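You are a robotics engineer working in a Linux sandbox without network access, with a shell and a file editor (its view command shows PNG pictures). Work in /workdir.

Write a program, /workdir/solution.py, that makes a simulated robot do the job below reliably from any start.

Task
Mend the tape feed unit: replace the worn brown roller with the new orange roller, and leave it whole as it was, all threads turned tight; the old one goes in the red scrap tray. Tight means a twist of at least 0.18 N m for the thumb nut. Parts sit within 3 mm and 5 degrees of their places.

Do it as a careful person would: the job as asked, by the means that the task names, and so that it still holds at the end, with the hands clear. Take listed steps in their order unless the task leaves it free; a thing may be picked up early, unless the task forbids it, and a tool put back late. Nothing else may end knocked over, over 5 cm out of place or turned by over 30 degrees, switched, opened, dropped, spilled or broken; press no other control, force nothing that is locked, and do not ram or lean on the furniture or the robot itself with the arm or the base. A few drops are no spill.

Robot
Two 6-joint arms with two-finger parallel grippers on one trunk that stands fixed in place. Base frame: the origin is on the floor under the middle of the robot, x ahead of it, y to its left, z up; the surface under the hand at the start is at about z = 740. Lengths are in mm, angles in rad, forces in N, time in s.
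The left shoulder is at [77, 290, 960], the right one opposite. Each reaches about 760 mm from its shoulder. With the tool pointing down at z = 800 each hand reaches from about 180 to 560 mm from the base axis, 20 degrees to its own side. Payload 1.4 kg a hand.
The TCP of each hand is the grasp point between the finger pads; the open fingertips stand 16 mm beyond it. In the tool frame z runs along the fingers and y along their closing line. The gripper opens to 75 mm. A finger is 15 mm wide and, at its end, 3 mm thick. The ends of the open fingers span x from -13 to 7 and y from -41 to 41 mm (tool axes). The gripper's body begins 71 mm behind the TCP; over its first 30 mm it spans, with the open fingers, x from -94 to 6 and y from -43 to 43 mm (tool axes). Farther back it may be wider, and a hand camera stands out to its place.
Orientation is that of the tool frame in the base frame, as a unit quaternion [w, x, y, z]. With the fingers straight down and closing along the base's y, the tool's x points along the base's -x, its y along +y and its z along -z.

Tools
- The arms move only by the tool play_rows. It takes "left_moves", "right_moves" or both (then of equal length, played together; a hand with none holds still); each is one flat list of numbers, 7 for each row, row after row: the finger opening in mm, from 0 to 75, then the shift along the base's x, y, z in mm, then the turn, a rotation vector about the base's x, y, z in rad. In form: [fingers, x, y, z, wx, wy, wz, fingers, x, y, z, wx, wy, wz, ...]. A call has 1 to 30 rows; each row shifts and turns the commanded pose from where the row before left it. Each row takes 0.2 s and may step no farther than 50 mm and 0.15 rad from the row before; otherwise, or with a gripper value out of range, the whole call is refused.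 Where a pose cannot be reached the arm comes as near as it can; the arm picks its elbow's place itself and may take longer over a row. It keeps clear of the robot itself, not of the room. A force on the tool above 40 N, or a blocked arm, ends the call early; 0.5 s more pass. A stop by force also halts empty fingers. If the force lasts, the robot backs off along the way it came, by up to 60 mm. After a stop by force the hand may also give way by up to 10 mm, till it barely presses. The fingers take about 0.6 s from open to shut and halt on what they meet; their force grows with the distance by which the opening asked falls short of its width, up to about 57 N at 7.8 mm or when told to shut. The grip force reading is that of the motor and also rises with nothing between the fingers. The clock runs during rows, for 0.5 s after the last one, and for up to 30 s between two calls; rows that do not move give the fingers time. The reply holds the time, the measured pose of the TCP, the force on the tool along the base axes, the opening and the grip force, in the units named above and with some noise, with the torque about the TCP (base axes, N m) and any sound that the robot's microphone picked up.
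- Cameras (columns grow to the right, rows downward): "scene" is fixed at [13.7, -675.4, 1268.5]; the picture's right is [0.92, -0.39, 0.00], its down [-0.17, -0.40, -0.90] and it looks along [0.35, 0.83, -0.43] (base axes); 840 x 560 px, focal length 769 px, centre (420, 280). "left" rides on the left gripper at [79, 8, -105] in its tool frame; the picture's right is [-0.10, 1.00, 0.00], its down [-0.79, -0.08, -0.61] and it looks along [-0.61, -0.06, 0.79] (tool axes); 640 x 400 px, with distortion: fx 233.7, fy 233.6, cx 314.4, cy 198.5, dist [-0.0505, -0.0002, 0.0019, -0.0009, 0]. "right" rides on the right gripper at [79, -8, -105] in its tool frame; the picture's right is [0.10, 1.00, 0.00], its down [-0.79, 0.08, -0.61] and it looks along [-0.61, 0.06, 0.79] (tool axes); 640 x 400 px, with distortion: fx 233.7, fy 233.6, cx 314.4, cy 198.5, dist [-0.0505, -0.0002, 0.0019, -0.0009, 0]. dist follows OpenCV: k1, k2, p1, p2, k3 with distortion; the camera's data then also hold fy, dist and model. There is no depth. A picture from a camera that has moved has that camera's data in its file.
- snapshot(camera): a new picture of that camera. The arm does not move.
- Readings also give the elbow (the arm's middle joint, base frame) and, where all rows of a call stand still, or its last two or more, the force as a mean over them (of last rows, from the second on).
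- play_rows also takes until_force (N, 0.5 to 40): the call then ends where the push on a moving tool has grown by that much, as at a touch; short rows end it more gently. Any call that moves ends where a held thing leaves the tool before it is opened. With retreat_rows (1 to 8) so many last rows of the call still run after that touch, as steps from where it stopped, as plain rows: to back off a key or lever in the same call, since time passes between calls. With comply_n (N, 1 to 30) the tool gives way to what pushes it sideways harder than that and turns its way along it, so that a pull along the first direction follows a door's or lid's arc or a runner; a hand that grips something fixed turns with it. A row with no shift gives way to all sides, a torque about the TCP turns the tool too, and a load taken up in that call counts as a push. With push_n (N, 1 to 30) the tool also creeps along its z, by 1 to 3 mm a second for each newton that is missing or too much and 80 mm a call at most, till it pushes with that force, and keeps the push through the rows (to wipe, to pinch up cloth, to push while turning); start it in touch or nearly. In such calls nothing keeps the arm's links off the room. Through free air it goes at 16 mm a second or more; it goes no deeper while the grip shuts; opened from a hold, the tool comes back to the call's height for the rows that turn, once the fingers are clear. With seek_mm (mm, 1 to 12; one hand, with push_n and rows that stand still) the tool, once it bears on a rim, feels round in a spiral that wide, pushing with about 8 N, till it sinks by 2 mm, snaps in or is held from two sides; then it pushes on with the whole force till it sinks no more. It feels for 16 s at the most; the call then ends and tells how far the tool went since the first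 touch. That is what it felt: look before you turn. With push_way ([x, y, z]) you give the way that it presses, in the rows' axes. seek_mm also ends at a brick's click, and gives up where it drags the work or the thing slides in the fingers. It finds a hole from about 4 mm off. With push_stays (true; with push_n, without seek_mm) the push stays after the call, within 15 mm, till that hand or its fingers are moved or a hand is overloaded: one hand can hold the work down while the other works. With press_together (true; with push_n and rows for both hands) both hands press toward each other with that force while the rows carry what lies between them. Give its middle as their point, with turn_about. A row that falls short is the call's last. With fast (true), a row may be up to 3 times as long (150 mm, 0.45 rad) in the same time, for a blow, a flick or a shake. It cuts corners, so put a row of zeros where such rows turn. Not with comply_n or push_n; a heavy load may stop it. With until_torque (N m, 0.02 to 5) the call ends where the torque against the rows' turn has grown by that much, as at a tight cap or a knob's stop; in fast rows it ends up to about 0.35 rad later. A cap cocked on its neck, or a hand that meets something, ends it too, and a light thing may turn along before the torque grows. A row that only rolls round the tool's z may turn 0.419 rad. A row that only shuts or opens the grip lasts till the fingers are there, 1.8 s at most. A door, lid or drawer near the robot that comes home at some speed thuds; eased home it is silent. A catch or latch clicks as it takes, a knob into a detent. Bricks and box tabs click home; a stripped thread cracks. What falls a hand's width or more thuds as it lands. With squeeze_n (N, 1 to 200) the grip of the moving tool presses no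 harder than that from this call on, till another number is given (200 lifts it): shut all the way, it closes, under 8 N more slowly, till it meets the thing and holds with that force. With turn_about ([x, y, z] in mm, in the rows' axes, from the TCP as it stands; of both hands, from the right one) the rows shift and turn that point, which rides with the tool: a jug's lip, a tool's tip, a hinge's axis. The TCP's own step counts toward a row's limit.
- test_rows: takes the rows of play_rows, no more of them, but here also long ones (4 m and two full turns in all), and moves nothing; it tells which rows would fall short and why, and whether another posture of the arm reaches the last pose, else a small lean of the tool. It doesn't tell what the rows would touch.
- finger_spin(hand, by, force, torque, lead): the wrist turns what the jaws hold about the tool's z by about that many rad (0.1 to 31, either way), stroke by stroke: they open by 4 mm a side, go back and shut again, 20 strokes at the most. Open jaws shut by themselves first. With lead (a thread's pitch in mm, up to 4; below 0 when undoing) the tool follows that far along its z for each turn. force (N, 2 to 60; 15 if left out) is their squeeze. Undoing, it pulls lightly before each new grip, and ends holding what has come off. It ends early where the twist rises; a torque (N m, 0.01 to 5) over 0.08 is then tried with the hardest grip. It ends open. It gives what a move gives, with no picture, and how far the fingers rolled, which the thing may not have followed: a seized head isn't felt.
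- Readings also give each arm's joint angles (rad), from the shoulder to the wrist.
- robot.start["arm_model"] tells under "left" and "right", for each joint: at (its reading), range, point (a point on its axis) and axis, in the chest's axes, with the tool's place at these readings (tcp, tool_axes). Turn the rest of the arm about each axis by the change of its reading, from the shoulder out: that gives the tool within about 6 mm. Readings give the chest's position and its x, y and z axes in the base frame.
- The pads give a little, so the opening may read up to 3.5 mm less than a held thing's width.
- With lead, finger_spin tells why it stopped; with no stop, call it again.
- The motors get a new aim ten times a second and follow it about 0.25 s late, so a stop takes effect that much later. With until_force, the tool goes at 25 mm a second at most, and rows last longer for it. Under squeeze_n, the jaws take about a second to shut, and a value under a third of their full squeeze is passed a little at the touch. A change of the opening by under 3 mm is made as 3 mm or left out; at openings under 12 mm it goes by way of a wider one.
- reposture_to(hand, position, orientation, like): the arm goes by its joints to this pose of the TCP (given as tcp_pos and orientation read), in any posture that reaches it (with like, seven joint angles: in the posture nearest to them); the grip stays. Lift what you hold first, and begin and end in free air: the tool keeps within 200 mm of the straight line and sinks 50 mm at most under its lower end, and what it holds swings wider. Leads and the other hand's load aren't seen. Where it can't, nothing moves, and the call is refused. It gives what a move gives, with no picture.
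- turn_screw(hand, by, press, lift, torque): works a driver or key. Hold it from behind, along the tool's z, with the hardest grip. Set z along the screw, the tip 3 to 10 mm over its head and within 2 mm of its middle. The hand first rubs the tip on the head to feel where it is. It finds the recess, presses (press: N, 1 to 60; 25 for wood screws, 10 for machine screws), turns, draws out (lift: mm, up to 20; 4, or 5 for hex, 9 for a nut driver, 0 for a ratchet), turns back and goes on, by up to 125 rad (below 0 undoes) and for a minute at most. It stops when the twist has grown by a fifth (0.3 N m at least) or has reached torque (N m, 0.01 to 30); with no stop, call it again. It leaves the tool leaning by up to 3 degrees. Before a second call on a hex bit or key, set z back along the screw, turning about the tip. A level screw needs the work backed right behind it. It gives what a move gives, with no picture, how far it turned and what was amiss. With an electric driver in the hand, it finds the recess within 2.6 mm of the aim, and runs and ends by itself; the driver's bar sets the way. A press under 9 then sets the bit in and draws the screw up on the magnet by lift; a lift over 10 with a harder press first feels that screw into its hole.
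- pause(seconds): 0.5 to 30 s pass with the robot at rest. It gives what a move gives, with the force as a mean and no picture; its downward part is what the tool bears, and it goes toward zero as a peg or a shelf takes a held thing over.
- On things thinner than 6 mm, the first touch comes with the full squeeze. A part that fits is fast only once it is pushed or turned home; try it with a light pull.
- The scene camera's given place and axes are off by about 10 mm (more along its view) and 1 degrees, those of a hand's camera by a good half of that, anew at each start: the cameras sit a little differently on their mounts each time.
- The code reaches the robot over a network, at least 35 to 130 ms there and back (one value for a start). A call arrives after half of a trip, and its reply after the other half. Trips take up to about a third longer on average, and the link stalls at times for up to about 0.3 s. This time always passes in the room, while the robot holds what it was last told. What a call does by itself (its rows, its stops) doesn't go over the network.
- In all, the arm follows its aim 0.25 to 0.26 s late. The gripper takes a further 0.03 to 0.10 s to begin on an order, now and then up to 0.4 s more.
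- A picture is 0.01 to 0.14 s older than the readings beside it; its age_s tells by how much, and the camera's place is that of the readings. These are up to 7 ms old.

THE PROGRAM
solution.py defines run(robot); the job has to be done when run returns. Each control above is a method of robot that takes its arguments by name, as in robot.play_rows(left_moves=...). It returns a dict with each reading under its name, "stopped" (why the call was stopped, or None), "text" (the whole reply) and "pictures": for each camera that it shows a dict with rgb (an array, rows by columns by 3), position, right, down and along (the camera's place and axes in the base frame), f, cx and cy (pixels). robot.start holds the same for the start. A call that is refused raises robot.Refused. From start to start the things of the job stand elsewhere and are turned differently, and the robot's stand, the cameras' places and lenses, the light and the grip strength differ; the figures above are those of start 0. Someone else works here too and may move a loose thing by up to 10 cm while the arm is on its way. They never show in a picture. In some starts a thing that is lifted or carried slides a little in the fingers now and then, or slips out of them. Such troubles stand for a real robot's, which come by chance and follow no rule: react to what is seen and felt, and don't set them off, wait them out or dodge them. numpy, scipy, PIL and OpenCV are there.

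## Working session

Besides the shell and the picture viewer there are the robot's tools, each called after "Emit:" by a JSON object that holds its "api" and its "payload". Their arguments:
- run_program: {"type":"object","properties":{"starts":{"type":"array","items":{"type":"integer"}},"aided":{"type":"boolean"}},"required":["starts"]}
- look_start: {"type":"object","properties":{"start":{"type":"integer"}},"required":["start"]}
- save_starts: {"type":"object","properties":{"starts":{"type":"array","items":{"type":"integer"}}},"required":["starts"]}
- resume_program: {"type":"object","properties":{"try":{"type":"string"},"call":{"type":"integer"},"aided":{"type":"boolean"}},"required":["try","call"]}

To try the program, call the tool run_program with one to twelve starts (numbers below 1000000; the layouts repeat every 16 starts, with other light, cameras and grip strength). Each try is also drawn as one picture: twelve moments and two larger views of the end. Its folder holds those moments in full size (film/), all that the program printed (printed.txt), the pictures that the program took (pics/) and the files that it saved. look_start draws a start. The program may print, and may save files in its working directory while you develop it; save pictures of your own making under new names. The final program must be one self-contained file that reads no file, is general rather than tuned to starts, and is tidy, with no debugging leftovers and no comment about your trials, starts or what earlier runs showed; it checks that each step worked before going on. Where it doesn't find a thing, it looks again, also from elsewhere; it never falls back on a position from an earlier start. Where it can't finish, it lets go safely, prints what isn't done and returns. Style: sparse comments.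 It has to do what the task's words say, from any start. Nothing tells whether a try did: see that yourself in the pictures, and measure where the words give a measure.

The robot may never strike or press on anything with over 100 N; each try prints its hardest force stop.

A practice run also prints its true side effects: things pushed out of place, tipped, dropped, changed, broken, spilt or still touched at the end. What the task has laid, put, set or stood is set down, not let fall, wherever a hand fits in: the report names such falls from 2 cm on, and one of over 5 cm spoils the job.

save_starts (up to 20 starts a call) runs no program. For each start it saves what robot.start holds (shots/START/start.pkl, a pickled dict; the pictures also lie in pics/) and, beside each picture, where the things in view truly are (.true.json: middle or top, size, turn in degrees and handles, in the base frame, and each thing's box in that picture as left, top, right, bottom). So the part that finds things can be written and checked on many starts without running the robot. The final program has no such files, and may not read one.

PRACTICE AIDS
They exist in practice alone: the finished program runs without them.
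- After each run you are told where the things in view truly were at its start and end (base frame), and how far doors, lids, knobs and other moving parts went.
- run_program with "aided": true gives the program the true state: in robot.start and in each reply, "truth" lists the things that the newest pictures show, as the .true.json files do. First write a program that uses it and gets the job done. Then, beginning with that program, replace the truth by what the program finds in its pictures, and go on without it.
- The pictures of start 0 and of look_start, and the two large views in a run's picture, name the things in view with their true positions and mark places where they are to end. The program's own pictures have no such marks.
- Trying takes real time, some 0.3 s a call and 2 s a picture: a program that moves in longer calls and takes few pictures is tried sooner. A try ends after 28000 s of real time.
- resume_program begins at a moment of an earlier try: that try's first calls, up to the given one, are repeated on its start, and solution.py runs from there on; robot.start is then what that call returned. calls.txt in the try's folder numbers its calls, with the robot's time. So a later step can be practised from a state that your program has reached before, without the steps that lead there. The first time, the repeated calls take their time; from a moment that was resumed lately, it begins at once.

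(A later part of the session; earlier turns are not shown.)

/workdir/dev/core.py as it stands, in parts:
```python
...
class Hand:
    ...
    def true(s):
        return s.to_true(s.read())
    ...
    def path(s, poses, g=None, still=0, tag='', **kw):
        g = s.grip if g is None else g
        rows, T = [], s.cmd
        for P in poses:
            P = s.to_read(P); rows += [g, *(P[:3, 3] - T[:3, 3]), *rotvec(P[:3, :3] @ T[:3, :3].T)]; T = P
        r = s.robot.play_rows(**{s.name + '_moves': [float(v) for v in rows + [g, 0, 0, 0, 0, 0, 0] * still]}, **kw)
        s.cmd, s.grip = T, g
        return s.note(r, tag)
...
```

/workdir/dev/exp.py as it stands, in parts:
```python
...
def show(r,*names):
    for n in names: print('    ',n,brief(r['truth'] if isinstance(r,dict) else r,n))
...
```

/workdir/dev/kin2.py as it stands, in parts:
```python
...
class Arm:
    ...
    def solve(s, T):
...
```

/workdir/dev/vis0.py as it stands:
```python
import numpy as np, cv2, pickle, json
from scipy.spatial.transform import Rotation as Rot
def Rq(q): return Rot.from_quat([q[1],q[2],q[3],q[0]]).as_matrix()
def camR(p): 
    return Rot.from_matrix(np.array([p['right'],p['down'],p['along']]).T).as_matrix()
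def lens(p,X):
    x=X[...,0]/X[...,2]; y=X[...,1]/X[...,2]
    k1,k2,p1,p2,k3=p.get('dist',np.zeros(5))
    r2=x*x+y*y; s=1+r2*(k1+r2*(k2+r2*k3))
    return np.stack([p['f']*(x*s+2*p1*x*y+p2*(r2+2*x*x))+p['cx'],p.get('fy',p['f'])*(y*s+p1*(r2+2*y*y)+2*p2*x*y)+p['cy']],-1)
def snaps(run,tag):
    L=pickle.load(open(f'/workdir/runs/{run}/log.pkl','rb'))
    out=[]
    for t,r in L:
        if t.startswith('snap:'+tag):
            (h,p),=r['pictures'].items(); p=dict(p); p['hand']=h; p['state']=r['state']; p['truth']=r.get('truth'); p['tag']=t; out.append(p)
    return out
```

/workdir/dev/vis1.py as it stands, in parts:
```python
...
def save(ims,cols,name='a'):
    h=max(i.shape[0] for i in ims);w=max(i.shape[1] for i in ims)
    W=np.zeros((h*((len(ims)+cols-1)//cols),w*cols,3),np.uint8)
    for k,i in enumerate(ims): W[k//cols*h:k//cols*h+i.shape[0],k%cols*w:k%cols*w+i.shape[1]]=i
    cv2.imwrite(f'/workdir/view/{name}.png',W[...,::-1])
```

```bash
cd /workdir/dev; cat > main.py <<'E'
"""Mends the tape feed unit: nuts off, bridge off, rollers swapped, bridge on, nuts tight.

Lengths are in mm, angles in rad. Poses are 4 x 4 matrices. Things are found by fitting their outlines
to the hand cameras' pictures; the unit also serves as the landmark that corrects the arms' readings.
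"""
import cv2
import numpy as np
from scipy.ndimage import distance_transform_edt, gaussian_filter1d
from scipy.spatial.transform import Rotation

UP = np.array([0.0, 0.0, 1.0])
TABLE = 740.0
PLATE = TABLE + 40
TRAVEL = PLATE + 85
STUD, STUD_TOP, AXLE, AXLE_TOP = 62.0, 47.0, 16.5, 37.0
BRIDGE_SEAT, NUT_SEAT, THREAD_START, PITCH = 30.0, 38.0, 44.0, 1.0

LEAN = np.radians(-15)
PAD = np.array([-1.0, 0.0, 11.0])
WRIST = np.array([-44.0, 0.0, -130.0])
FINGER = np.array([(6.1, 21.95, -45.8), (6.1, 14.2, -27.4), (5.9, 7.45, -10.5), (5.75, 2.65, 16.8),
                   (5.05, 0.15, 16.9), (-5.25, 0.05, 16.5), (-18.0, 0.05, 2.2), (-49.7, 2.15, -33.1)])
ARROW = [(-22.05, -2.35), (-22.05, 2.35), (-34.9, 2.35), (-34.9, 5.9), (-46.1, 0), (-34.9, -5.9), (-34.9, -2.35)]
BLOOM = {'white': 0.55}
CELL = 2.5


class Setback(Exception):
    """A step did not work, but may when tried again."""


class Impasse(Exception):
    """The job cannot be finished."""


# Geometry

def turn(w):
    return Rotation.from_rotvec(w).as_matrix()


def rotvec(R):
    return Rotation.from_matrix(R).as_rotvec()


def pose(p=(0, 0, 0), R=np.eye(3)):
    T = np.eye(4)
    T[:3, :3], T[:3, 3] = R, p
    return T


def upright(p, yaw=0.0):
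    return pose(p, turn(yaw * UP))


def inv(T):
    return pose(-T[:3, :3].T @ T[:3, 3], T[:3, :3].T)


def apply(T, X):
    return np.asarray(X) @ T[:3, :3].T + T[:3, 3]


def raised(T, dz):
    return pose(dz * UP) @ T


def yaw_of(T):
    return np.arctan2(-T[0, 1], T[1, 1])


def wrap(angle):
    return (angle + np.pi) % (2 * np.pi) - np.pi


def apart(A, B):
    return np.linalg.norm(A[:2, 3] - B[:2, 3])


def grid(*axes):
    return np.stack(np.meshgrid(*axes, indexing='ij'), -1).reshape(-1, len(axes))


def hand_pose(point, yaw, lean=LEAN):
    """The tool pointing down with its pads at the point."""
    R = turn(yaw * UP) @ np.diag([-1.0, 1, -1]) @ turn([0, lean, 0])
    return pose(point - R @ PAD, R)


def box_gap(X, box):
    T, low, high = box
    Y = apply(inv(T), X)
    d = np.maximum(low - Y, Y - high)
    return np.linalg.norm(np.maximum(d, 0), axis=-1) + np.minimum(d.max(-1), 0)


def behind(eye, X, low, high):
    d = X - eye + 1e-9
    a, b = (low - eye) / d, (high - eye) / d
    return np.minimum(a, b).max(1) < np.minimum(np.maximum(a, b).min(1), 0.999)


CELLS = np.stack(np.meshgrid(np.arange(110, 680, CELL), np.arange(-620, 620, CELL), indexing='ij'), -1)


def cell_value(field, X):
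    i = np.round((X[..., :2] - CELLS[0, 0]) / CELL).astype(int)
    i = np.clip(i, 0, np.array(field.shape) - 1)
    return field[i[..., 0], i[..., 1]]


# Outlines: for an eye in the thing's frame, a list of (colour layer, points, directions)

def line(a, b, n, margin=None):
    a, b = np.array(a, float), np.array(b, float)
    margin = 0.5 / n if margin is None else margin
    return a + np.linspace(margin, 1 - margin, n)[:, None] * (b - a), np.tile((b - a) / np.linalg.norm(b - a), (n, 1))


def join(pieces):
    return np.vstack([p[0] for p in pieces]), np.vstack([p[1] for p in pieces])


def circle(r, z, at=(0, 0), n=24, sense=1):
    a = np.arange(n) * 2 * np.pi / n
    u = np.c_[np.cos(a), np.sin(a)]
    return np.c_[at + r * u, np.full(n, z)], sense * np.c_[-u[:, 1], u[:, 0], 0 * a]


def drum(eye, r, z0, z1):
    X, D = circle(r, z1, n=60)
    X[((eye - X) * X)[:, :2].sum(1) > 0, 2] = z0
    return X, D


def block(eye, a, b, z0, z1, n=30, margin=0.05):
    c = [(a, -b), (a, b), (-a, b), (-a, -b)]
    z = np.where([eye[0] > a, eye[1] > b, eye[0] < -a, eye[1] < -b], z0, z1)
    return join([line((*c[i], z[i]), (*c[(i + 1) % 4], z[i]), n, margin) for i in range(4)])


def fingers_outline(opening):
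    counts = [8, 8, 8, 2, 4, 10, 10]
    X, D = join([line(FINGER[i], FINGER[i + 1], n, 0.3 if n == 2 else None) for i, n in enumerate(counts)])
    X[:, 1] += opening / 2
    return lambda eye: [('dark', np.vstack([X, X * [1, -1, 1]]), np.vstack([D, D * [-1, 1, -1]]))]


def unit_outline(eye):
    arrow = join([line((*ARROW[i], 0), (*ARROW[(i + 1) % 7], 0), n, 0.25 if n > 1 else 0.5)
                  for i, n in enumerate([1, 4, 1, 4, 4, 1, 4])])
    X, D = block(eye, 44, 84.65, -40, -40)
    keep = (abs(X[:, 1]) > 62) & (abs(X[:, 0]) > 14)
    feet = [(X[keep], D[keep])]
    for y in (-96.85, 96.85):
        X, D = block(eye - [0, y, 0], 12.05, 10, -40, -36.4, 6)
        X[:, 1] += y
        keep = (abs(X[:, 1]) > 87) & ~behind(eye, X, (-47, -84, -40), (47, 84, 0))
        feet.append((X[keep], D[keep]))
    X, D = join(feet)
    keep = ~behind(eye, X, (-52, -87, -7), (52, 87, 1))
    dark = join([circle(1.55, 2.3, at, 6) for at in grid([-35.95, 35.95], [-72.9, 72.9])] + [(X[keep], D[keep])])
    fittings = [((-15, -77, 29), (15, 77, 40)), ((-17, -33, 0), (17, 33, 30))]
    for y in (-STUD, STUD):
        fittings += [((-14, y - 14, 38), (14, y + 14, 60)), ((-8, y - 8, 0), (8, y + 8, 30))]
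    outline = []
    for layer, (X, D) in [('white', block(eye, 50.1, 84.85, -6, 0)), ('red', arrow), ('dark', dark)]:
        shown = ~np.any([behind(eye, X, *box) for box in fittings], 0)
        if shown.any():
            outline.append((layer, X[shown], D[shown]))
    return outline


def bridge_outline(eye):
    X, D = circle(12.6, 8, n=36)
    X[:, 1] += 61.7 * np.sign(X[:, 1].round(6))
    sides = [line((12.6, -STUD, 8), (12.6, STUD, 8), 25), line((-12.6, STUD, 8), (-12.6, -STUD, 8), 25)]
    holes = [circle(r, 8, (0, side * y), 12, -1) for r, y in ((3.65, STUD), (4.5, AXLE)) for side in (-1, 1)]
    return [('white', *join([(X, D)] + sides + holes))]


def roller_outline(eye):
    return [('warm', *join([drum(eye, 15.75, 1.5, 20.6), circle(8, 22, sense=-1)]))]


def nut_outline(eye):
    return [('yellow', *drum(eye, 12.55, 5.4, 15.8))]


def tray_outline(eye):
    return [('red', *block(eye, 55, 65, 35, 35, 15, 0.15))]


class Thing:
    """Its frame lies in the middle of its underside (of the plate's top, for the unit), with y along its length."""

    def __init__(self, name, outline, layer, size, hue=None, grip=None, squeeze=200):
        self.name, self.outline, self.layer, self.hue = name, outline, layer, hue
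        self.width, self.length, self.height = size
        self.grip, self.squeeze = grip, squeeze
        self.round = self.width == self.length
        self.pose, self.mounted = None, False

    def box(self):
        half = np.array([self.width, self.length, 0]) / 2
        return self.pose, -half, half + self.height * UP

    def corners(self):
        return grid([-self.width / 2, self.width / 2], [-self.length / 2, self.length / 2], [0, self.height])

    def stamp(self, yaw, margin):
        reach = np.ceil((np.hypot(self.width, self.length) / 2 + 15) / CELL)
        axis = np.arange(-reach, reach + 1) * CELL
        X = grid(axis, axis, [0]) @ turn(yaw * UP)
        if self.round:
            inside = np.linalg.norm(X, axis=1) < self.width / 2 + margin
        else:
            inside = (abs(X[:, 0]) < self.width / 2 + margin) & (abs(X[:, 1]) < self.length / 2 + margin)
        return inside.reshape(len(axis), -1).astype(np.float32)


# Vision

class Fit:
    def __init__(self, pose, match=0.0, seen=0.0):
        self.pose, self.match, self.seen = pose, match, seen


class View:
    """One picture. Poses are in the camera's frame, except where place (the camera's own pose) is used."""

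    def __init__(self, picture):
        self.picture, self.place = picture, None
        self.rgb = picture['rgb'].astype(np.float32)
        r, g, b = np.moveaxis(self.rgb, 2, 0)
        self.layers = dict(white=0.7 * r + 0.3 * b, red=r - g, warm=r - b, yellow=(r + g) / 2 - b,
                           dark=-(r + 2 * g + b) / 4)
        self.hidden = np.zeros(r.shape, np.uint8)

    def project(self, X):
        p = self.picture
        x, y = np.moveaxis(np.clip(X[..., :2] / np.maximum(X[..., 2:], 1e-3), -4, 4), -1, 0)
        k1, k2, p1, p2, k3 = p.get('dist', np.zeros(5))
        r2 = np.minimum(x * x + y * y, 4.2)
        k = 1 + r2 * (k1 + r2 * (k2 + r2 * k3))
        return np.stack([p['f'] * (x * k + 2 * p1 * x * y + p2 * (r2 + 2 * x * x)) + p['cx'],
                         p.get('fy', p['f']) * (y * k + p1 * (r2 + 2 * y * y) + 2 * p2 * x * y) + p['cy']], -1)

    def cover(self, mask, X, hull=True):
        u = np.round(self.project(X)).astype(np.int32)
        u = cv2.convexHull(u) if hull else u
        cv2.fillPoly(mask, [u], 1)
        cv2.polylines(mask, [u], True, 1, 5)
        return mask

    def hide_hand(self, tool, opening):
        finger = np.vstack([(7, 31, -72), (7, 31, -57), (6.5, 27, -53), FINGER, (-85, 0, -60), (-40, 0, -72)])
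        for side in (1, -1):
            self.cover(self.hidden, apply(tool, (finger + [0, opening / 2, 0]) * [1, side, 1]), hull=False)
        half = max(opening / 2 + 31, 47)
        self.cover(self.hidden, apply(tool, grid([7], [-half, half], [-57, -110])))

    @staticmethod
    def pixel(image, u):
        i = np.clip(np.round(u).astype(int), 0, [image.shape[1] - 1, image.shape[0] - 1])
        return image[i[..., 1], i[..., 0]]

    def shown(self, u, mask):
        return (u > 4).all(-1) & (u < np.array(mask.shape[::-1]) - 5).all(-1) & (self.pixel(mask, u) == 0)

    def normals(self, T, X, D):
        u = self.project(apply(T, X))
        t = self.project(apply(T, X + 0.2 * D)) - u
        t /= np.linalg.norm(t, axis=1)[:, None] + 1e-9
        return u, np.c_[-t[:, 1], t[:, 0]]

    def edges(self, layer, u, n, reach):
        """The steepest fall of the layer along each normal."""
        d = np.arange(-reach - 2, reach + 2.01, 0.25)
        P, t = u[:, None] + d[:, None] * n[:, None], np.c_[n[:, 1], -n[:, 0]][:, None]
        profile = sum(cv2.remap(self.layers[layer], (P + k * t).astype(np.float32), None, cv2.INTER_LINEAR,
                                borderMode=cv2.BORDER_REPLICATE) for k in (-1, 0, 1)) / 3
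        fall, d = -4 * gaussian_filter1d(profile, 2.5, axis=1, order=1)[:, 7:-7], d[7:-7]
        peak = (fall[:, 1:-1] >= fall[:, :-2]) & (fall[:, 1:-1] > fall[:, 2:])
        merit = np.where(peak, (fall * np.exp(-0.5 * (d / reach) ** 2))[:, 1:-1], -1)
        i = merit.argmax(1) + 1
        a, b, c = (fall[np.arange(len(u)), i + k] for k in (-1, 0, 1))
        offset = d[i] + 0.125 * np.clip((a - c) / np.minimum(a - 2 * b + c, -1e-6), -1, 1) + BLOOM.get(layer, 0)
        return u + offset[:, None] * n, (merit.max(1) > 0) & (b > 5)

    def best_shift(self, outline, T, shifts, mask):
        score = np.zeros(len(shifts))
        for layer, X, D in outline(inv(T)[:3, 3]):
            slope = np.stack(np.gradient(cv2.GaussianBlur(self.layers[layer], (0, 0), 2))[::-1], -1)
            u = self.project(apply(T, X) + shifts[:, None])
            fall = -(self.pixel(slope, u) * self.normals(T, X, D)[1]).sum(-1)
            score += (np.clip(fall, -4, 8) * self.shown(u, mask)).sum(1)
        return shifts[score.argmax()]

    def fit(self, outline, A, B, spread, shifts=None, reaches=(5, 3, 2, 2), mask=None, swell=0.2):
        """Fits A @ step @ B to the picture. Spread is the expected size of the step; shifts are tried first."""
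        mask = self.hidden if mask is None else mask
        spread, x = np.r_[spread, swell], np.zeros(7)
        if shifts is not None:
            x[:3] = self.best_shift(outline, A @ B, shifts @ A[:3, :3].T, mask) @ A[:3, :3] / spread[:3]

        def place(x):
            return A @ pose(x[:3] * spread[:3], turn(x[3:6] * spread[3:6])) @ B

        def miss(x):
            return ((self.project(apply(place(x), X)) - edge) * normal).sum(1) + swells * x[6] * swell

        for reach in reaches:
            T, found, shown = place(x), [], []
            for k, (layer, X, D) in enumerate(outline(inv(T)[:3, 3])):
                u, normal = self.normals(T, X, D)
                edge, ok = self.edges(layer, u, normal, reach)
                shown.append(self.shown(u, mask))
                ok &= shown[-1]
                found.append((X[ok], edge[ok], normal[ok], np.full(ok.sum(), k == 0)))
            X, edge, normal, swells = (np.concatenate(column) for column in zip(*found))
            if len(X) < 12:
                return Fit(T)
            for _ in range(4):
                r = miss(x)
                J = np.array([(miss(x + 1e-3 * d) - r) * 1e3 for d in np.eye(7)]).T
                w = min(6, 16 / reach) / (1 + (5 * r / reach) ** 2)
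                x = x - np.linalg.solve(J.T @ (w[:, None] * J) + np.eye(7), J.T @ (w * r) + x)
        shown = np.concatenate(shown)
        return Fit(place(x), (abs(miss(x)) < 0.8).sum() / shown.sum(), shown.mean())

    def from_above(self, z, mask):
        """The picture laid onto the cells at height z: pixels, and which of them show."""
        u = self.project(apply(inv(self.place), np.dstack([CELLS, np.full(CELLS.shape[:2], z)])))
        return u, self.shown(u, mask)

    def green(self, u):
        r, g, b = np.moveaxis(self.pixel(cv2.GaussianBlur(self.rgb, (0, 0), 1.5), u), -1, 0)
        return (g - r > 0.12 * g + 3) & (g > b)

    def hue(self, T, X):
        u = self.project(apply(T, X))
        r, g, b = np.median(self.pixel(self.rgb, u), 0) + 1
        return np.array([(r - g) / r, (g - b) / r])

    def blobs(self, thing, z, mask, on_green, count=6):
        """Poses at height z where a patch of the thing's size stands out in the thing's colour."""
        u, shown = self.from_above(z, mask)
        shown = shown.astype(np.float32)
        image, green = self.pixel(self.layers[thing.layer], u) * shown, self.green(u) * shown
        yaws = [0.0] if thing.round else np.radians(np.arange(-90, 90, 7.5))
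        scores = []
        for yaw in yaws:
            core, rim = thing.stamp(yaw, 0), thing.stamp(yaw, 14) - thing.stamp(yaw, 3)
            in_core, core_shown = (cv2.filter2D(a, -1, core / core.sum()) for a in (image, shown))
            in_rim, rim_green, rim_shown = (cv2.filter2D(a, -1, rim / rim.sum()) for a in (image, green, shown))
            fair = (core_shown > 0.45) & (rim_shown > 0.3) & (rim_green >= on_green * rim_shown)
            scores.append(fair * (in_core / (core_shown + 0.05) - in_rim / (rim_shown + 0.05)))
        score, best = np.max(scores, 0), np.argmax(scores, 0)
        for _ in range(count):
            i = np.unravel_index(score.argmax(), score.shape)
            if score[i] < 15:
                return
            yield upright((*CELLS[i], z), yaws[best[i]])
            score[np.linalg.norm(CELLS - CELLS[i], axis=2) < 0.8 * thing.width] = 0
E
cat > t7.py <<'E'
import sys,pickle,json,time; sys.path.insert(0,'/workdir/dev')
from main import *
import vis1
np.set_printoptions(precision=2,suppress=True,linewidth=200,legacy='1.25')
def rd(r,h):
    w,x,y,z=r[h+'_orientation']; return pose(r[h+'_tcp_pos'],Rotation.from_quat([x,y,z,w]).as_matrix())
def cam(p): return pose(p['position'],Rotation.from_matrix(np.array([p['right'],p['down'],p['along']]).T).as_matrix())
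unit=Thing('unit',unit_outline,'white',(100,170,0)); tray=Thing('red scrap tray',tray_outline,'red',(110,130,35)); orange=Thing('orange roller',roller_outline,'red',(31.5,31.5,22))
a=np.arange(-14,14.1,1.5); b=np.arange(-9,9.1,1.5)
ims=[]
for s in range(int(sys.argv[1]),int(sys.argv[2])):
    d=pickle.load(open(f'/workdir/shots/{s}/start.pkl','rb'))
    tr={t['name']:t for c in('scene','left','right') for t in json.load(open(f'/workdir/shots/{s}/pics/000_{c}.true.json'))['things']}
    for h in('left','right'):
        t0=time.time()
        p=d['pictures'][h]; v=View(p); g=d[h+'_grip_width']; N=inv(cam(p))@rd(d,h)
        f=v.fit(fingers_outline(g),np.eye(4),N,[4,4,9,.007,.007,.007],grid(a,a,np.arange(-24,31,3)),swell=.3); C=f.pose
        v.hide_hand(C,g); v.place=rd(d,h)@inv(C); out=f'{s} {h[0]} cal {f.match:.2f} '
        best=None
        for k,G in enumerate(v.blobs(unit,PLATE,v.hidden,.25,3)):
            for flip in(0,np.pi):
                f=v.fit(unit_outline,inv(v.place)@G@upright((0,0,0),flip),np.eye(4),[15,15,20,.06,.06,.08],grid(b,b,[0]),(8,8,5,3,2,2))
                out+=f'[{f.match:.2f} {f.seen:.2f}]'
                if f.match>.8 and f.seen>.35 and(best is None or f.match>best.match): best=f
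            if best: break
        if best:
            U=v.place@best.pose; c=np.array(tr['bearing bridge']['centre'])-[0,0,34]
            out+=f' U {U[:3,3]-c} {np.degrees(rotvec(U[:3,:3]))}'
            v.place=pose(c)@inv(best.pose)
        for th in(tray,orange):
            out+=' | '
            for G in v.blobs(th,TABLE+th.height*.6,v.hidden,.3,3):
                G[2,3]=TABLE
                f=v.fit(th.outline,inv(v.place)@G,np.eye(4),[10,10,8,.03,.03,.1],grid(b,b,[0]))
                P=v.place@f.pose; X=circle(.38*th.width,th.height*(th.round or .2))[0]
                if f.match>.55: out+=f'({f.match:.2f} {f.seen:.2f} {v.hue(f.pose,X)} {(P[:3,3]+[0,0,th.height/2]-tr.get(th.name,dict(centre=0))["centre"]).round()})'
        print(out,round(time.time()-t0,1))
        if h=='left':
            u,ok=v.from_above(TABLE,v.hidden); im=v.pixel(p['rgb'],u)*ok[...,None]; im[ok&v.green(u)]//=np.array([3,1,3],np.uint8); ims.append(im[::-1,::-1].astype(np.uint8))
vis1.save(ims,4)
E
python3 t7.py 0 32
```

```text
0 l cal 0.96 [0.99 0.98][0.94 0.98] U [-0.76  2.65 -4.21] [ 1.09  0.12 -1.33] | (0.98 0.85 [0.62 0.03] [-3. -1.  4.])(0.62 1.00 [0.03 0.05] [ -42. -337.  -16.])(0.60 0.88 [0.04 0.07] [ 118. -213.  -15.]) | (0.94 1.00 [0.37 0.3 ] [-0.  0.  3.])(0.79 0.23 [0.08 0.08] [197. 216.   2.]) 1.8
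0 r cal 0.98 [1.00 0.98][0.96 0.96] U [6.85 7.94 3.65] [ 0.33 -2.33  1.88] | (0.98 1.00 [0.59 0.04] [-2. -3.  3.])(0.56 0.45 [-0.12  0.1 ] [ 71. 342.  -3.])(0.65 0.95 [0.05 0.03] [ -43. -320.  -15.]) | (0.92 1.00 [0.4 0.3] [ 1.  1. -3.]) 1.7
1 l cal 0.94 [0.92 0.99][0.92 0.99] U [-0.69 -1.11 -4.75] [ 0.93 -0.5  -1.7 ] | (1.00 0.38 [-0.03  0.07] [ 7. 12.  1.]) | (1.00 1.00 [0.4  0.29] [ 2. -5. -6.]) 1.7
1 r cal 0.99 [0.84 1.00][0.88 1.00] U [ 17.91 -14.41  16.  ] [ -4.88   0.93 177.05] | (1.00 0.72 [0.4  0.11] [-100. -615.   -5.]) | (1.00 1.00 [0.35 0.34] [199. 118. -13.])(1.00 1.00 [0.35 0.34] [203. 128.  -5.]) 1.7
2 l cal 0.94 [0.99 1.00][0.95 1.00] U [-2.03 -8.82  2.18] [-1.48 -0.12 -1.72] | (0.98 0.90 [0.58 0.01] [-4. -1.  5.])(0.62 1.00 [ 0.01 -0.02] [ -50. -324.   -1.])(0.62 0.62 [-0.07  0.05] [ 165. -226.   -3.]) | (1.00 1.00 [0.46 0.24] [1. 0. 1.]) 1.7
2 r cal 0.93 [0.38 0.75][0.41 0.67][0.39 0.44][0.44 0.48][0.39 0.52][0.31 0.58] | (0.72 1.00 [ 0.58 -0.01] [ 47. 123. -10.])(0.73 1.00 [ 0.56 -0.  ] [41. 65. -3.])(0.59 0.65 [-0.02 -0.03] [ -20. -213.  -14.]) | (1.00 1.00 [0.43 0.23] [12. 31.  6.]) 1.8
3 l cal 0.90 [0.07 0.55][0.09 0.73][0.18 0.81][0.18 0.80][0.23 0.83][0.26 0.81] | (0.77 0.73 [0.3  0.09] [  9. -21.  -9.]) |  1.8
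3 r cal 0.99 [0.99 0.97][0.94 0.97] U [2.3  3.74 1.87] [0.93 0.24 0.11] | (1.00 1.00 [0.58 0.04] [-1. -4.  1.]) | (1.00 1.00 [0.44 0.27] [ 1. -0.  5.]) 1.7
4 l cal 0.95 [0.99 0.99][0.98 0.99] U [ 2.28 -3.84  2.35] [-1.84  1.9   2.59] | (1.00 0.82 [0.61 0.02] [-3. -2.  3.])(0.61 0.93 [-0.01 -0.  ] [ -43. -334.  -12.]) | (1.00 1.00 [0.46 0.28] [ 1. -1. -2.]) 1.7
4 r cal 0.99 [0.50 0.67][0.61 0.63][0.99 0.92][0.98 0.90] U [-1.89 22.51 10.5 ] [ 3.62 -0.65  0.82] | (0.98 1.00 [0.58 0.01] [-3. -3.  3.])(0.88 0.57 [-0.03  0.02] [ 176. -332.   -4.])(0.71 0.40 [-0.55  0.18] [ 36. 291.  -3.]) | (1.00 1.00 [0.45 0.29] [ 2.  1. -2.]) 1.8
5 l cal 0.98 [0.98 0.98][0.97 0.98] U [-1.66  3.25 -5.23] [ 1.65 -1.03 -3.75] | (1.00 0.67 [0.63 0.05] [-4. -2.  5.])(0.65 0.38 [0.01 0.13] [ 253. -539.   -6.]) | (0.96 1.00 [0.33 0.29] [ 0. -1. -0.])(0.75 1.00 [0.25 0.42] [157. -73. -13.]) 1.6
5 r cal 1.00 [1.00 0.97][0.94 0.97] U [9.66 8.04 4.46] [ 1.79 -1.42 -1.25] | (1.00 1.00 [0.64 0.03] [-1. -2.  1.])(0.62 0.92 [0.02 0.04] [ -45. -324.  -12.]) | (0.98 1.00 [0.33 0.29] [-0. -0.  1.]) 1.6
6 l cal 0.99 [0.50 0.67][0.60 0.63][0.98 0.98][0.96 0.98] U [ -6.06 -19.36   7.43] [-2.5  -0.46 -2.3 ] | (1.00 0.78 [0.59 0.01] [-3. -2.  3.])(0.68 0.37 [-0.04  0.02] [ 202. -516.   -3.])(0.59 0.85 [-0.03 -0.04] [ -43. -332.  -11.]) | (1.00 1.00 [0.44 0.3 ] [ 1. -5. -4.]) 1.7
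6 r cal 0.95 [0.95 0.93][0.93 0.92] U [12.77  1.4   7.08] [-0.86 -3.58 -1.  ] | (0.97 1.00 [0.57 0.  ] [-4. -4.  3.]) | (1.00 1.00 [0.43 0.27] [ 2.  1. -2.]) 1.6
7 l cal 1.00 [0.99 0.93][0.99 0.93] U [ -2.56 -12.67   6.92] [-3.88  1.93  2.9 ] | (1.00 0.75 [0.63 0.04] [-2. -3.  1.]) | (1.00 1.00 [0.34 0.27] [  6. -15. -12.]) 1.6
7 r cal 0.95 [0.98 0.93][0.98 0.93] U [ 7.68 -2.65 -0.72] [-1.08 -1.51  0.7 ] | (1.00 1.00 [0.66 0.04] [-1. -2. -0.]) | (0.95 1.00 [0.36 0.28] [ 1. -1. -2.]) 1.7
8 l cal 0.95 [0.98 0.87][0.97 0.85] U [-11.77  -3.12  -2.8 ] [-0.31  1.4  -2.3 ] | (1.00 0.82 [0.59 0.03] [-2. -0.  3.]) | (1.00 1.00 [0.43 0.26] [ 2. -6. -5.])(0.77 1.00 [0.09 0.46] [111. -13. -13.]) 1.6
8 r cal 1.00 [0.98 0.96][0.97 0.96] U [-10.27  -6.47  -9.72] [-1.54  2.46  2.04] | (0.98 1.00 [0.6  0.05] [-3. -5.  3.]) | (0.98 1.00 [0.48 0.3 ] [ 1. -0. -1.]) 1.7
9 l cal 0.98 [0.98 1.00][0.94 1.00] U [ 0.16  7.23 -3.33] [0.68 1.47 1.63] | (1.00 0.90 [0.6  0.02] [-2. -3.  2.])(0.57 0.47 [-0.01  0.05] [ 261. -622.    2.]) | (1.00 1.00 [0.44 0.25] [ 1. -4. -4.]) 1.7
9 r cal 0.99 [0.99 0.97][0.94 0.96] U [-1.6   9.57  2.45] [2.13 0.67 0.32] | (1.00 1.00 [0.63 0.02] [-2. -4.  1.])(1.00 0.25 [-0.05 -0.04] [-311. -100.    1.])(0.58 0.87 [ 0.04 -0.01] [ -42. -321.  -14.]) | (1.00 1.00 [0.45 0.28] [ 0. -1.  4.]) 1.7
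10 l cal 0.92 [0.95 0.80][0.95 0.89] U [12.53  3.45  5.48] [ 0.06 -2.16  3.  ] | (1.00 0.52 [0.41 0.03] [-0. -2. -2.]) | (1.00 1.00 [0.41 0.32] [ 5. -9. -9.]) 1.7
10 r cal 0.95 [0.98 0.93][0.97 0.92] U [-1.9   8.89  4.62] [1.51 0.14 0.58] | (1.00 1.00 [0.6  0.04] [-2. -2.  1.]) | (0.95 1.00 [0.43 0.3 ] [ 2. -0. -3.]) 1.7
11 l cal 0.99 [0.99 1.00][0.95 1.00] U [-14.68   9.68  -6.34] [ 0.91  4.12 -0.91] | (1.00 0.97 [0.64 0.02] [-3. -2.  4.])(0.67 0.75 [0.04 0.06] [  91. -242.   -3.]) | (1.00 1.00 [0.48 0.28] [ 1. -2. -3.]) 1.7
11 r cal 0.97 [0.99 0.97][0.96 0.96] U [ -3.48 -19.22  -9.09] [-4.33  1.2   3.22] | (1.00 1.00 [0.62 0.03] [-2. -1.  1.]) | (1.00 1.00 [0.47 0.3 ] [ 2. -0. -3.]) 1.6
12 l cal 0.95 [0.64 0.63][0.75 0.54][0.39 0.81][0.41 0.70][0.39 0.71][0.45 0.61] | (0.92 0.60 [0.6  0.04] [ 11. -25. -12.]) | (1.00 1.00 [0.42 0.28] [ 15. -31.   3.])(1.00 1.00 [0.42 0.28] [ 13. -29.   6.]) 1.8
12 r cal 0.93 [0.98 0.90][0.98 0.89] U [-4.71  8.82 -0.09] [1.07 0.41 2.33] | (0.98 1.00 [0.6  0.03] [-3. -4.  2.])(0.55 0.48 [0.03 0.35] [  45. -182.   -5.]) | (1.00 1.00 [0.43 0.26] [ 2. -1. -2.]) 1.7
13 l cal 0.90 [0.84 1.00][0.83 1.00] U [-11.78  30.22 -22.92] [ 4.02  3.47 -1.37] | (1.00 0.50 [0.35 0.08] [ 4.  4. -6.]) | (1.00 1.00 [0.34 0.28] [  8. -15. -10.])(0.89 1.00 [0.32 0.29] [ 0. -1. -0.]) 1.7
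13 r cal 0.95 [0.97 0.86][0.97 0.90] U [9.98 0.98 4.61] [ 1.65 -1.09 -2.37] | (0.98 1.00 [0.63 0.04] [-3. -3.  1.]) | (1.00 1.00 [0.37 0.3 ] [ 2. -4. -2.]) 1.7
14 l cal 0.94 [0.95 0.89][0.96 0.97] U [4.25 0.5  0.32] [   0.21   -1.82 -178.05] | (0.93 0.48 [0.52 0.04] [-107. -612.   -1.])(0.71 0.40 [0.01 0.08] [-264.   19.   -3.]) | (1.00 1.00 [0.45 0.3 ] [271.  94.  -2.])(0.86 0.43 [0.05 0.55] [ 54. 179.  -9.]) 1.7
14 r cal 0.95 [0.91 0.88][0.91 0.87] U [ 1.8  -3.82  1.95] [-1.18 -1.15  0.29] | (0.98 1.00 [0.61 0.04] [-6. -3.  2.]) | (0.95 1.00 [0.45 0.3 ] [ 4.  1. -5.]) 1.7
15 l cal 0.97 [0.99 1.00][0.94 1.00] U [ 6.47  4.95 -6.91] [ 2.58 -4.54 -5.06] | (1.00 0.78 [0.6 0. ] [-3. -2.  4.]) | (1.00 0.89 [0.43 0.24] [ 1. -0.  0.])(0.81 1.00 [0.15 0.47] [190. -92. -19.]) 1.7
15 r cal 0.99 [0.99 0.96][0.98 0.96] U [-10.96  -2.91  -3.42] [-0.32  2.59  3.03] | (0.98 1.00 [0.56 0.03] [-3. -3.  2.]) | (1.00 1.00 [0.44 0.24] [ 2.  1. -2.])(0.80 1.00 [0.17 0.46] [215. 164. -11.]) 1.7
16 l cal 1.00 [0.96 0.97][0.93 0.97] U [-1.16  3.23 -4.24] [ 0.98  0.29 -1.23] | (0.98 0.82 [0.6  0.03] [-3. -2.  3.])(0.67 1.00 [-0.    0.02] [ -54. -319.    4.]) | (0.93 1.00 [0.41 0.28] [ 0. -0.  2.]) 1.7
16 r cal 0.98 [0.86 1.00][0.89 1.00] U [-14.82 -21.32 -16.6 ] [   2.41   -6.67 -178.48] | (1.00 0.65 [0.55 0.05] [-100. -610.   -3.]) | (1.00 1.00 [0.41 0.26] [183. -98. -12.])(0.96 1.00 [0.41 0.24] [185. -88.  -4.]) 1.7
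17 l cal 0.93 [0.87 0.88][0.87 1.00] U [-0.49 -0.74 -1.98] [ 0.75 -0.89 -1.95] | (0.97 0.50 [0.38 0.01] [-1.  3. -3.]) | (0.95 1.00 [0.39 0.27] [ 2. -4. -4.])(0.78 0.55 [-0.    0.57] [185. -57. -12.]) 1.6
17 r cal 0.98 [0.56 0.72][0.57 0.70][0.46 0.49][0.54 0.44][0.23 1.00][0.24 1.00] | (1.00 0.72 [0.54 0.  ] [49. 30. -3.]) | (1.00 1.00 [0.38 0.3 ] [30.  8. -7.])(1.00 1.00 [0.38 0.3 ] [28.  4. -4.]) 1.8
18 l cal 0.93 [0.96 1.00][0.92 1.00] U [-3.5  -4.5   4.54] [-0.45 -1.38 -1.36] | (0.98 0.97 [0.6  0.04] [-0. -1. -3.])(0.72 1.00 [0.12 0.05] [ -42. -346.  -21.]) | (1.00 1.00 [0.49 0.27] [ 0. -4. -3.])(0.76 1.00 [0.15 0.53] [ 178. -119.  -15.]) 1.6
18 r cal 0.96 [0.30 0.55][0.35 0.56][0.50 0.70][0.53 0.61][0.35 0.66][0.38 0.73] | (0.80 1.00 [0.64 0.04] [ 50.  68. -11.])(0.70 1.00 [0.64 0.05] [ 49. 128. -10.]) | (1.00 1.00 [0.46 0.24] [13. 33. -0.])(0.71 1.00 [0.18 0.51] [221. 215.  -5.]) 1.7
19 l cal 0.92 [0.49 0.39][0.39 0.48][0.96 1.00][0.96 1.00] U [-38.75  11.4  -13.66] [  9.51  -2.13 174.56] | (1.00 0.80 [0.6  0.05] [ -97. -599.    1.])(0.68 0.62 [0.08 0.1 ] [-293. -337.   -9.]) | (1.00 1.00 [0.5  0.29] [259. 104.  -0.]) 1.7
19 r cal 1.00 [0.99 0.96][0.95 0.96] U [2.92 3.54 0.7 ] [ 0.72  0.01 -0.09] | (0.98 1.00 [0.67 0.04] [-2. -3.  2.]) | (1.00 1.00 [0.49 0.28] [ 1. -0. -2.]) 1.6
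20 l cal 0.99 [0.97 1.00][0.93 1.00] U [ 1.87 -6.87  1.06] [-2.26  1.96  2.09] | (1.00 0.88 [0.6  0.05] [-4. -0.  6.]) | (0.96 1.00 [0.43 0.26] [ 2. -5. -6.])(0.73 1.00 [0.17 0.45] [135. -51. -13.]) 1.6
20 r cal 0.99 [0.98 0.99][0.93 0.99] U [ 2.78 17.61  7.86] [ 3.13 -0.87  0.63] | (1.00 1.00 [0.61 0.04] [-2. -4.  3.])(0.67 0.65 [0.04 0.07] [ 185. -335.   -7.])(0.60 0.97 [0.01 0.04] [ -42. -321.  -16.]) | (1.00 1.00 [0.44 0.27] [1. 1. 1.]) 1.6
21 l cal 0.95 [0.44 0.69][0.52 0.65][0.97 0.98][0.96 0.98] U [-4.3   2.63 -5.99] [ 1.88 -1.12 -3.81] | (0.98 0.73 [ 0.58 -0.01] [-3. -2.  3.])(0.62 0.88 [-0.02 -0.06] [ -43. -332.  -10.])(0.70 0.38 [-0.28  0.06] [ 250. -539.   -8.]) | (1.00 1.00 [0.45 0.29] [ 0. -2. -1.]) 1.7
21 r cal 0.99 [0.96 0.96][0.92 0.96] U [ 2.45 11.53  5.19] [ 2.99 -0.66 -1.11] | (0.98 1.00 [0.62 0.01] [-2. -5.  0.])(0.64 0.98 [0.02 0.01] [ -44. -321.  -12.]) | (1.00 1.00 [0.47 0.27] [1. 0. 4.]) 1.6
22 l cal 0.91 [0.97 0.91][0.97 0.90] U [-11.47 -24.48   7.81] [ -0.4    4.21 177.35] | (0.96 0.47 [0.16 0.02] [-108. -608.   -3.]) | (1.00 1.00 [0.41 0.3 ] [126. 324.  -6.])(0.65 0.24 [0.12 0.05] [-41. -99.   1.]) 1.6
22 r cal 0.97 [1.00 0.92][0.97 0.91] U [16.18  1.94  5.25] [-0.61 -3.45 -0.74] | (0.97 1.00 [0.58 0.02] [-2. -2.  2.])(0.62 0.80 [-0.03  0.01] [ -42. -342.  -15.]) | (1.00 1.00 [0.37 0.33] [-0. -0.  2.]) 1.6
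23 l cal 0.99 [0.97 0.95][0.97 0.94] U [  1.13 -11.76   7.33] [  -2.31   -6.38 -176.9 ] | (1.00 0.63 [0.6  0.04] [ -97. -599.    2.])(0.68 0.52 [0.04 0.1 ] [-267. -337.   -2.]) | (1.00 1.00 [0.42 0.28] [ 89. 626.  -9.]) 1.6
23 r cal 0.95 [0.96 0.93][0.95 0.93] U [ 7.53 -3.29 -3.14] [-1.34 -1.9   0.45] | (0.98 1.00 [0.58 0.04] [-3. -2.  0.]) | (0.95 1.00 [0.46 0.27] [ 2. -2. -2.])(0.80 1.00 [0.17 0.47] [110. 447. -13.]) 1.6
24 l cal 0.95 [0.49 0.69][0.58 0.63][0.91 0.91][0.90 0.90] U [-10.52  -3.94  -1.81] [-0.23  1.43 -2.21] | (1.00 0.50 [0.45 0.06] [-0.  1. -3.]) | (1.00 1.00 [0.46 0.29] [ 4. -7. -8.])(0.77 1.00 [0.16 0.43] [128.  10. -13.]) 1.7
24 r cal 0.99 [0.95 0.97][0.95 0.97] U [-5.55 -8.54 -6.97] [-1.77  1.46  1.96] | (0.97 1.00 [0.61 0.03] [-5. -7.  4.])(0.62 1.00 [0.09 0.03] [ -44. -321.   -7.]) | (0.92 1.00 [0.45 0.27] [ 2.  0. -1.]) 1.6
25 l cal 1.00 [0.90 0.95][0.88 0.94] U [-0.18 10.03 -4.17] [0.62 2.05 1.42] | (1.00 0.98 [0.62 0.02] [-3. -3.  3.]) | (1.00 1.00 [0.46 0.29] [ 2. -5. -6.]) 1.6
25 r cal 0.99 [1.00 1.00][0.94 1.00] U [0.11 7.82 4.18] [ 1.49 -0.37  0.2 ] | (1.00 1.00 [0.59 0.02] [-2. -2.  1.]) | (1.00 1.00 [0.46 0.29] [ 0. -1.  3.]) 1.7
26 l cal 0.98 [0.95 0.80][0.95 0.90] U [16.58  4.69  3.56] [ 0.23 -2.09  2.85] | (0.93 0.50 [0.6  0.04] [ 7. 11. -1.]) | (1.00 1.00 [0.35 0.31] [  6. -12. -11.]) 1.7
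26 r cal 0.93 [0.93 0.93][0.91 0.92] U [-2.29  8.26  7.06] [ 1.15 -0.27  0.37] | (0.98 1.00 [0.63 0.04] [-3. -1.  2.]) | (1.00 1.00 [0.36 0.3 ] [ 4. -0. -6.]) 1.7
27 l cal 0.98 [0.99 1.00][0.96 1.00] U [-15.36   8.6   -6.32] [ 0.64  4.   -1.05] | (1.00 0.90 [0.58 0.01] [-3. -1.  3.]) | (1.00 1.00 [0.45 0.3 ] [ 1. -2. -3.]) 1.6
27 r cal 0.97 [0.98 1.00][0.93 1.00] U [ -4.63 -22.2   -9.89] [-4.54  1.41  3.13] | (0.98 1.00 [0.59 0.01] [-2. -2.  3.]) | (1.00 1.00 [0.45 0.28] [ 2.  0. -2.]) 1.6
28 l cal 0.96 [0.38 0.73][0.45 0.69][0.35 0.49][0.44 0.42][0.58 0.34][0.56 0.41] | (1.00 0.47 [0.38 0.07] [ 14. -25. -14.])(0.77 0.43 [-0.1   0.19] [ -32. -354.   -2.]) | (1.00 1.00 [0.44 0.27] [ 17. -34.   2.])(1.00 1.00 [0.44 0.27] [ 15. -31.   5.]) 1.8
28 r cal 0.92 [0.95 0.89][0.94 0.90] U [-6.95 10.    2.62] [0.55 0.53 1.95] | (0.98 1.00 [0.63 0.05] [-3. -2.  2.])(0.64 0.47 [0.18 0.42] [  58. -175.   -1.]) | (0.98 1.00 [0.46 0.27] [  9.  -0. -12.]) 1.6
29 l cal 0.92 [0.89 0.96][0.89 0.99] U [-14.84  33.05 -24.09] [ 4.36  4.35 -1.31] | (1.00 0.47 [0.37 0.06] [-3. -1. -2.])(0.75 0.33 [-0.01  0.01] [-406. -603.    0.]) | (1.00 1.00 [0.38 0.27] [ 10. -13. -10.])(0.98 1.00 [0.37 0.29] [ 3. -1. -0.]) 1.6
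29 r cal 0.94 [0.91 0.88][0.92 0.90] U [8.29 0.79 6.33] [ -3.15  -3.3  177.7 ] | (0.97 1.00 [0.6  0.02] [ -96. -594.   -1.])(0.75 0.60 [-0.02  0.05] [-290. -186.   -5.]) | (0.95 1.00 [0.4  0.29] [ 76. 680.  -2.]) 1.6
30 l cal 0.88 [0.93 0.92][0.92 0.96] U [ 5.33  0.66 -0.16] [-1.12  0.66  1.91] | (0.67 0.40 [0.04 0.06] [ 159. -615.    2.]) | (1.00 1.00 [0.45 0.28] [ 2. -3. -4.]) 1.6
30 r cal 1.00 [0.25 0.38][0.27 0.58][0.79 1.00][0.80 1.00][0.38 0.46][0.49 0.39] | (1.00 0.82 [0.24 0.03] [-35. -39. -12.])(1.00 0.33 [-0.61  0.22] [  92. -601.   -4.]) | (1.00 1.00 [0.41 0.27] [-12.  -5. -15.])(1.00 1.00 [0.4  0.27] [-16. -16.  -6.]) 1.8
31 l cal 0.87 [0.99 0.98][0.94 0.98] U [ 6.92  6.85 -7.9 ] [ 3.09 -4.55 -4.46] | (0.90 0.67 [0.53 0.01] [-2. -0.  3.])(0.58 0.40 [-0.04  0.03] [ 217. -492.    0.]) | (1.00 1.00 [0.42 0.27] [ 1. -0.  0.])(0.79 1.00 [0.12 0.51] [189. -95. -15.]) 1.7
31 r cal 0.96 [0.88 0.79][0.88 0.77] U [-35.06   3.17   7.29] [-1.33  0.91  2.07] | (0.75 0.27 [-0.01  0.04] [ 246. -905.    1.]) | (1.00 0.29 [0.42 0.27] [ 2. -4.  2.])(0.68 1.00 [0.17 0.41] [200. 131. -13.]) 1.7
```

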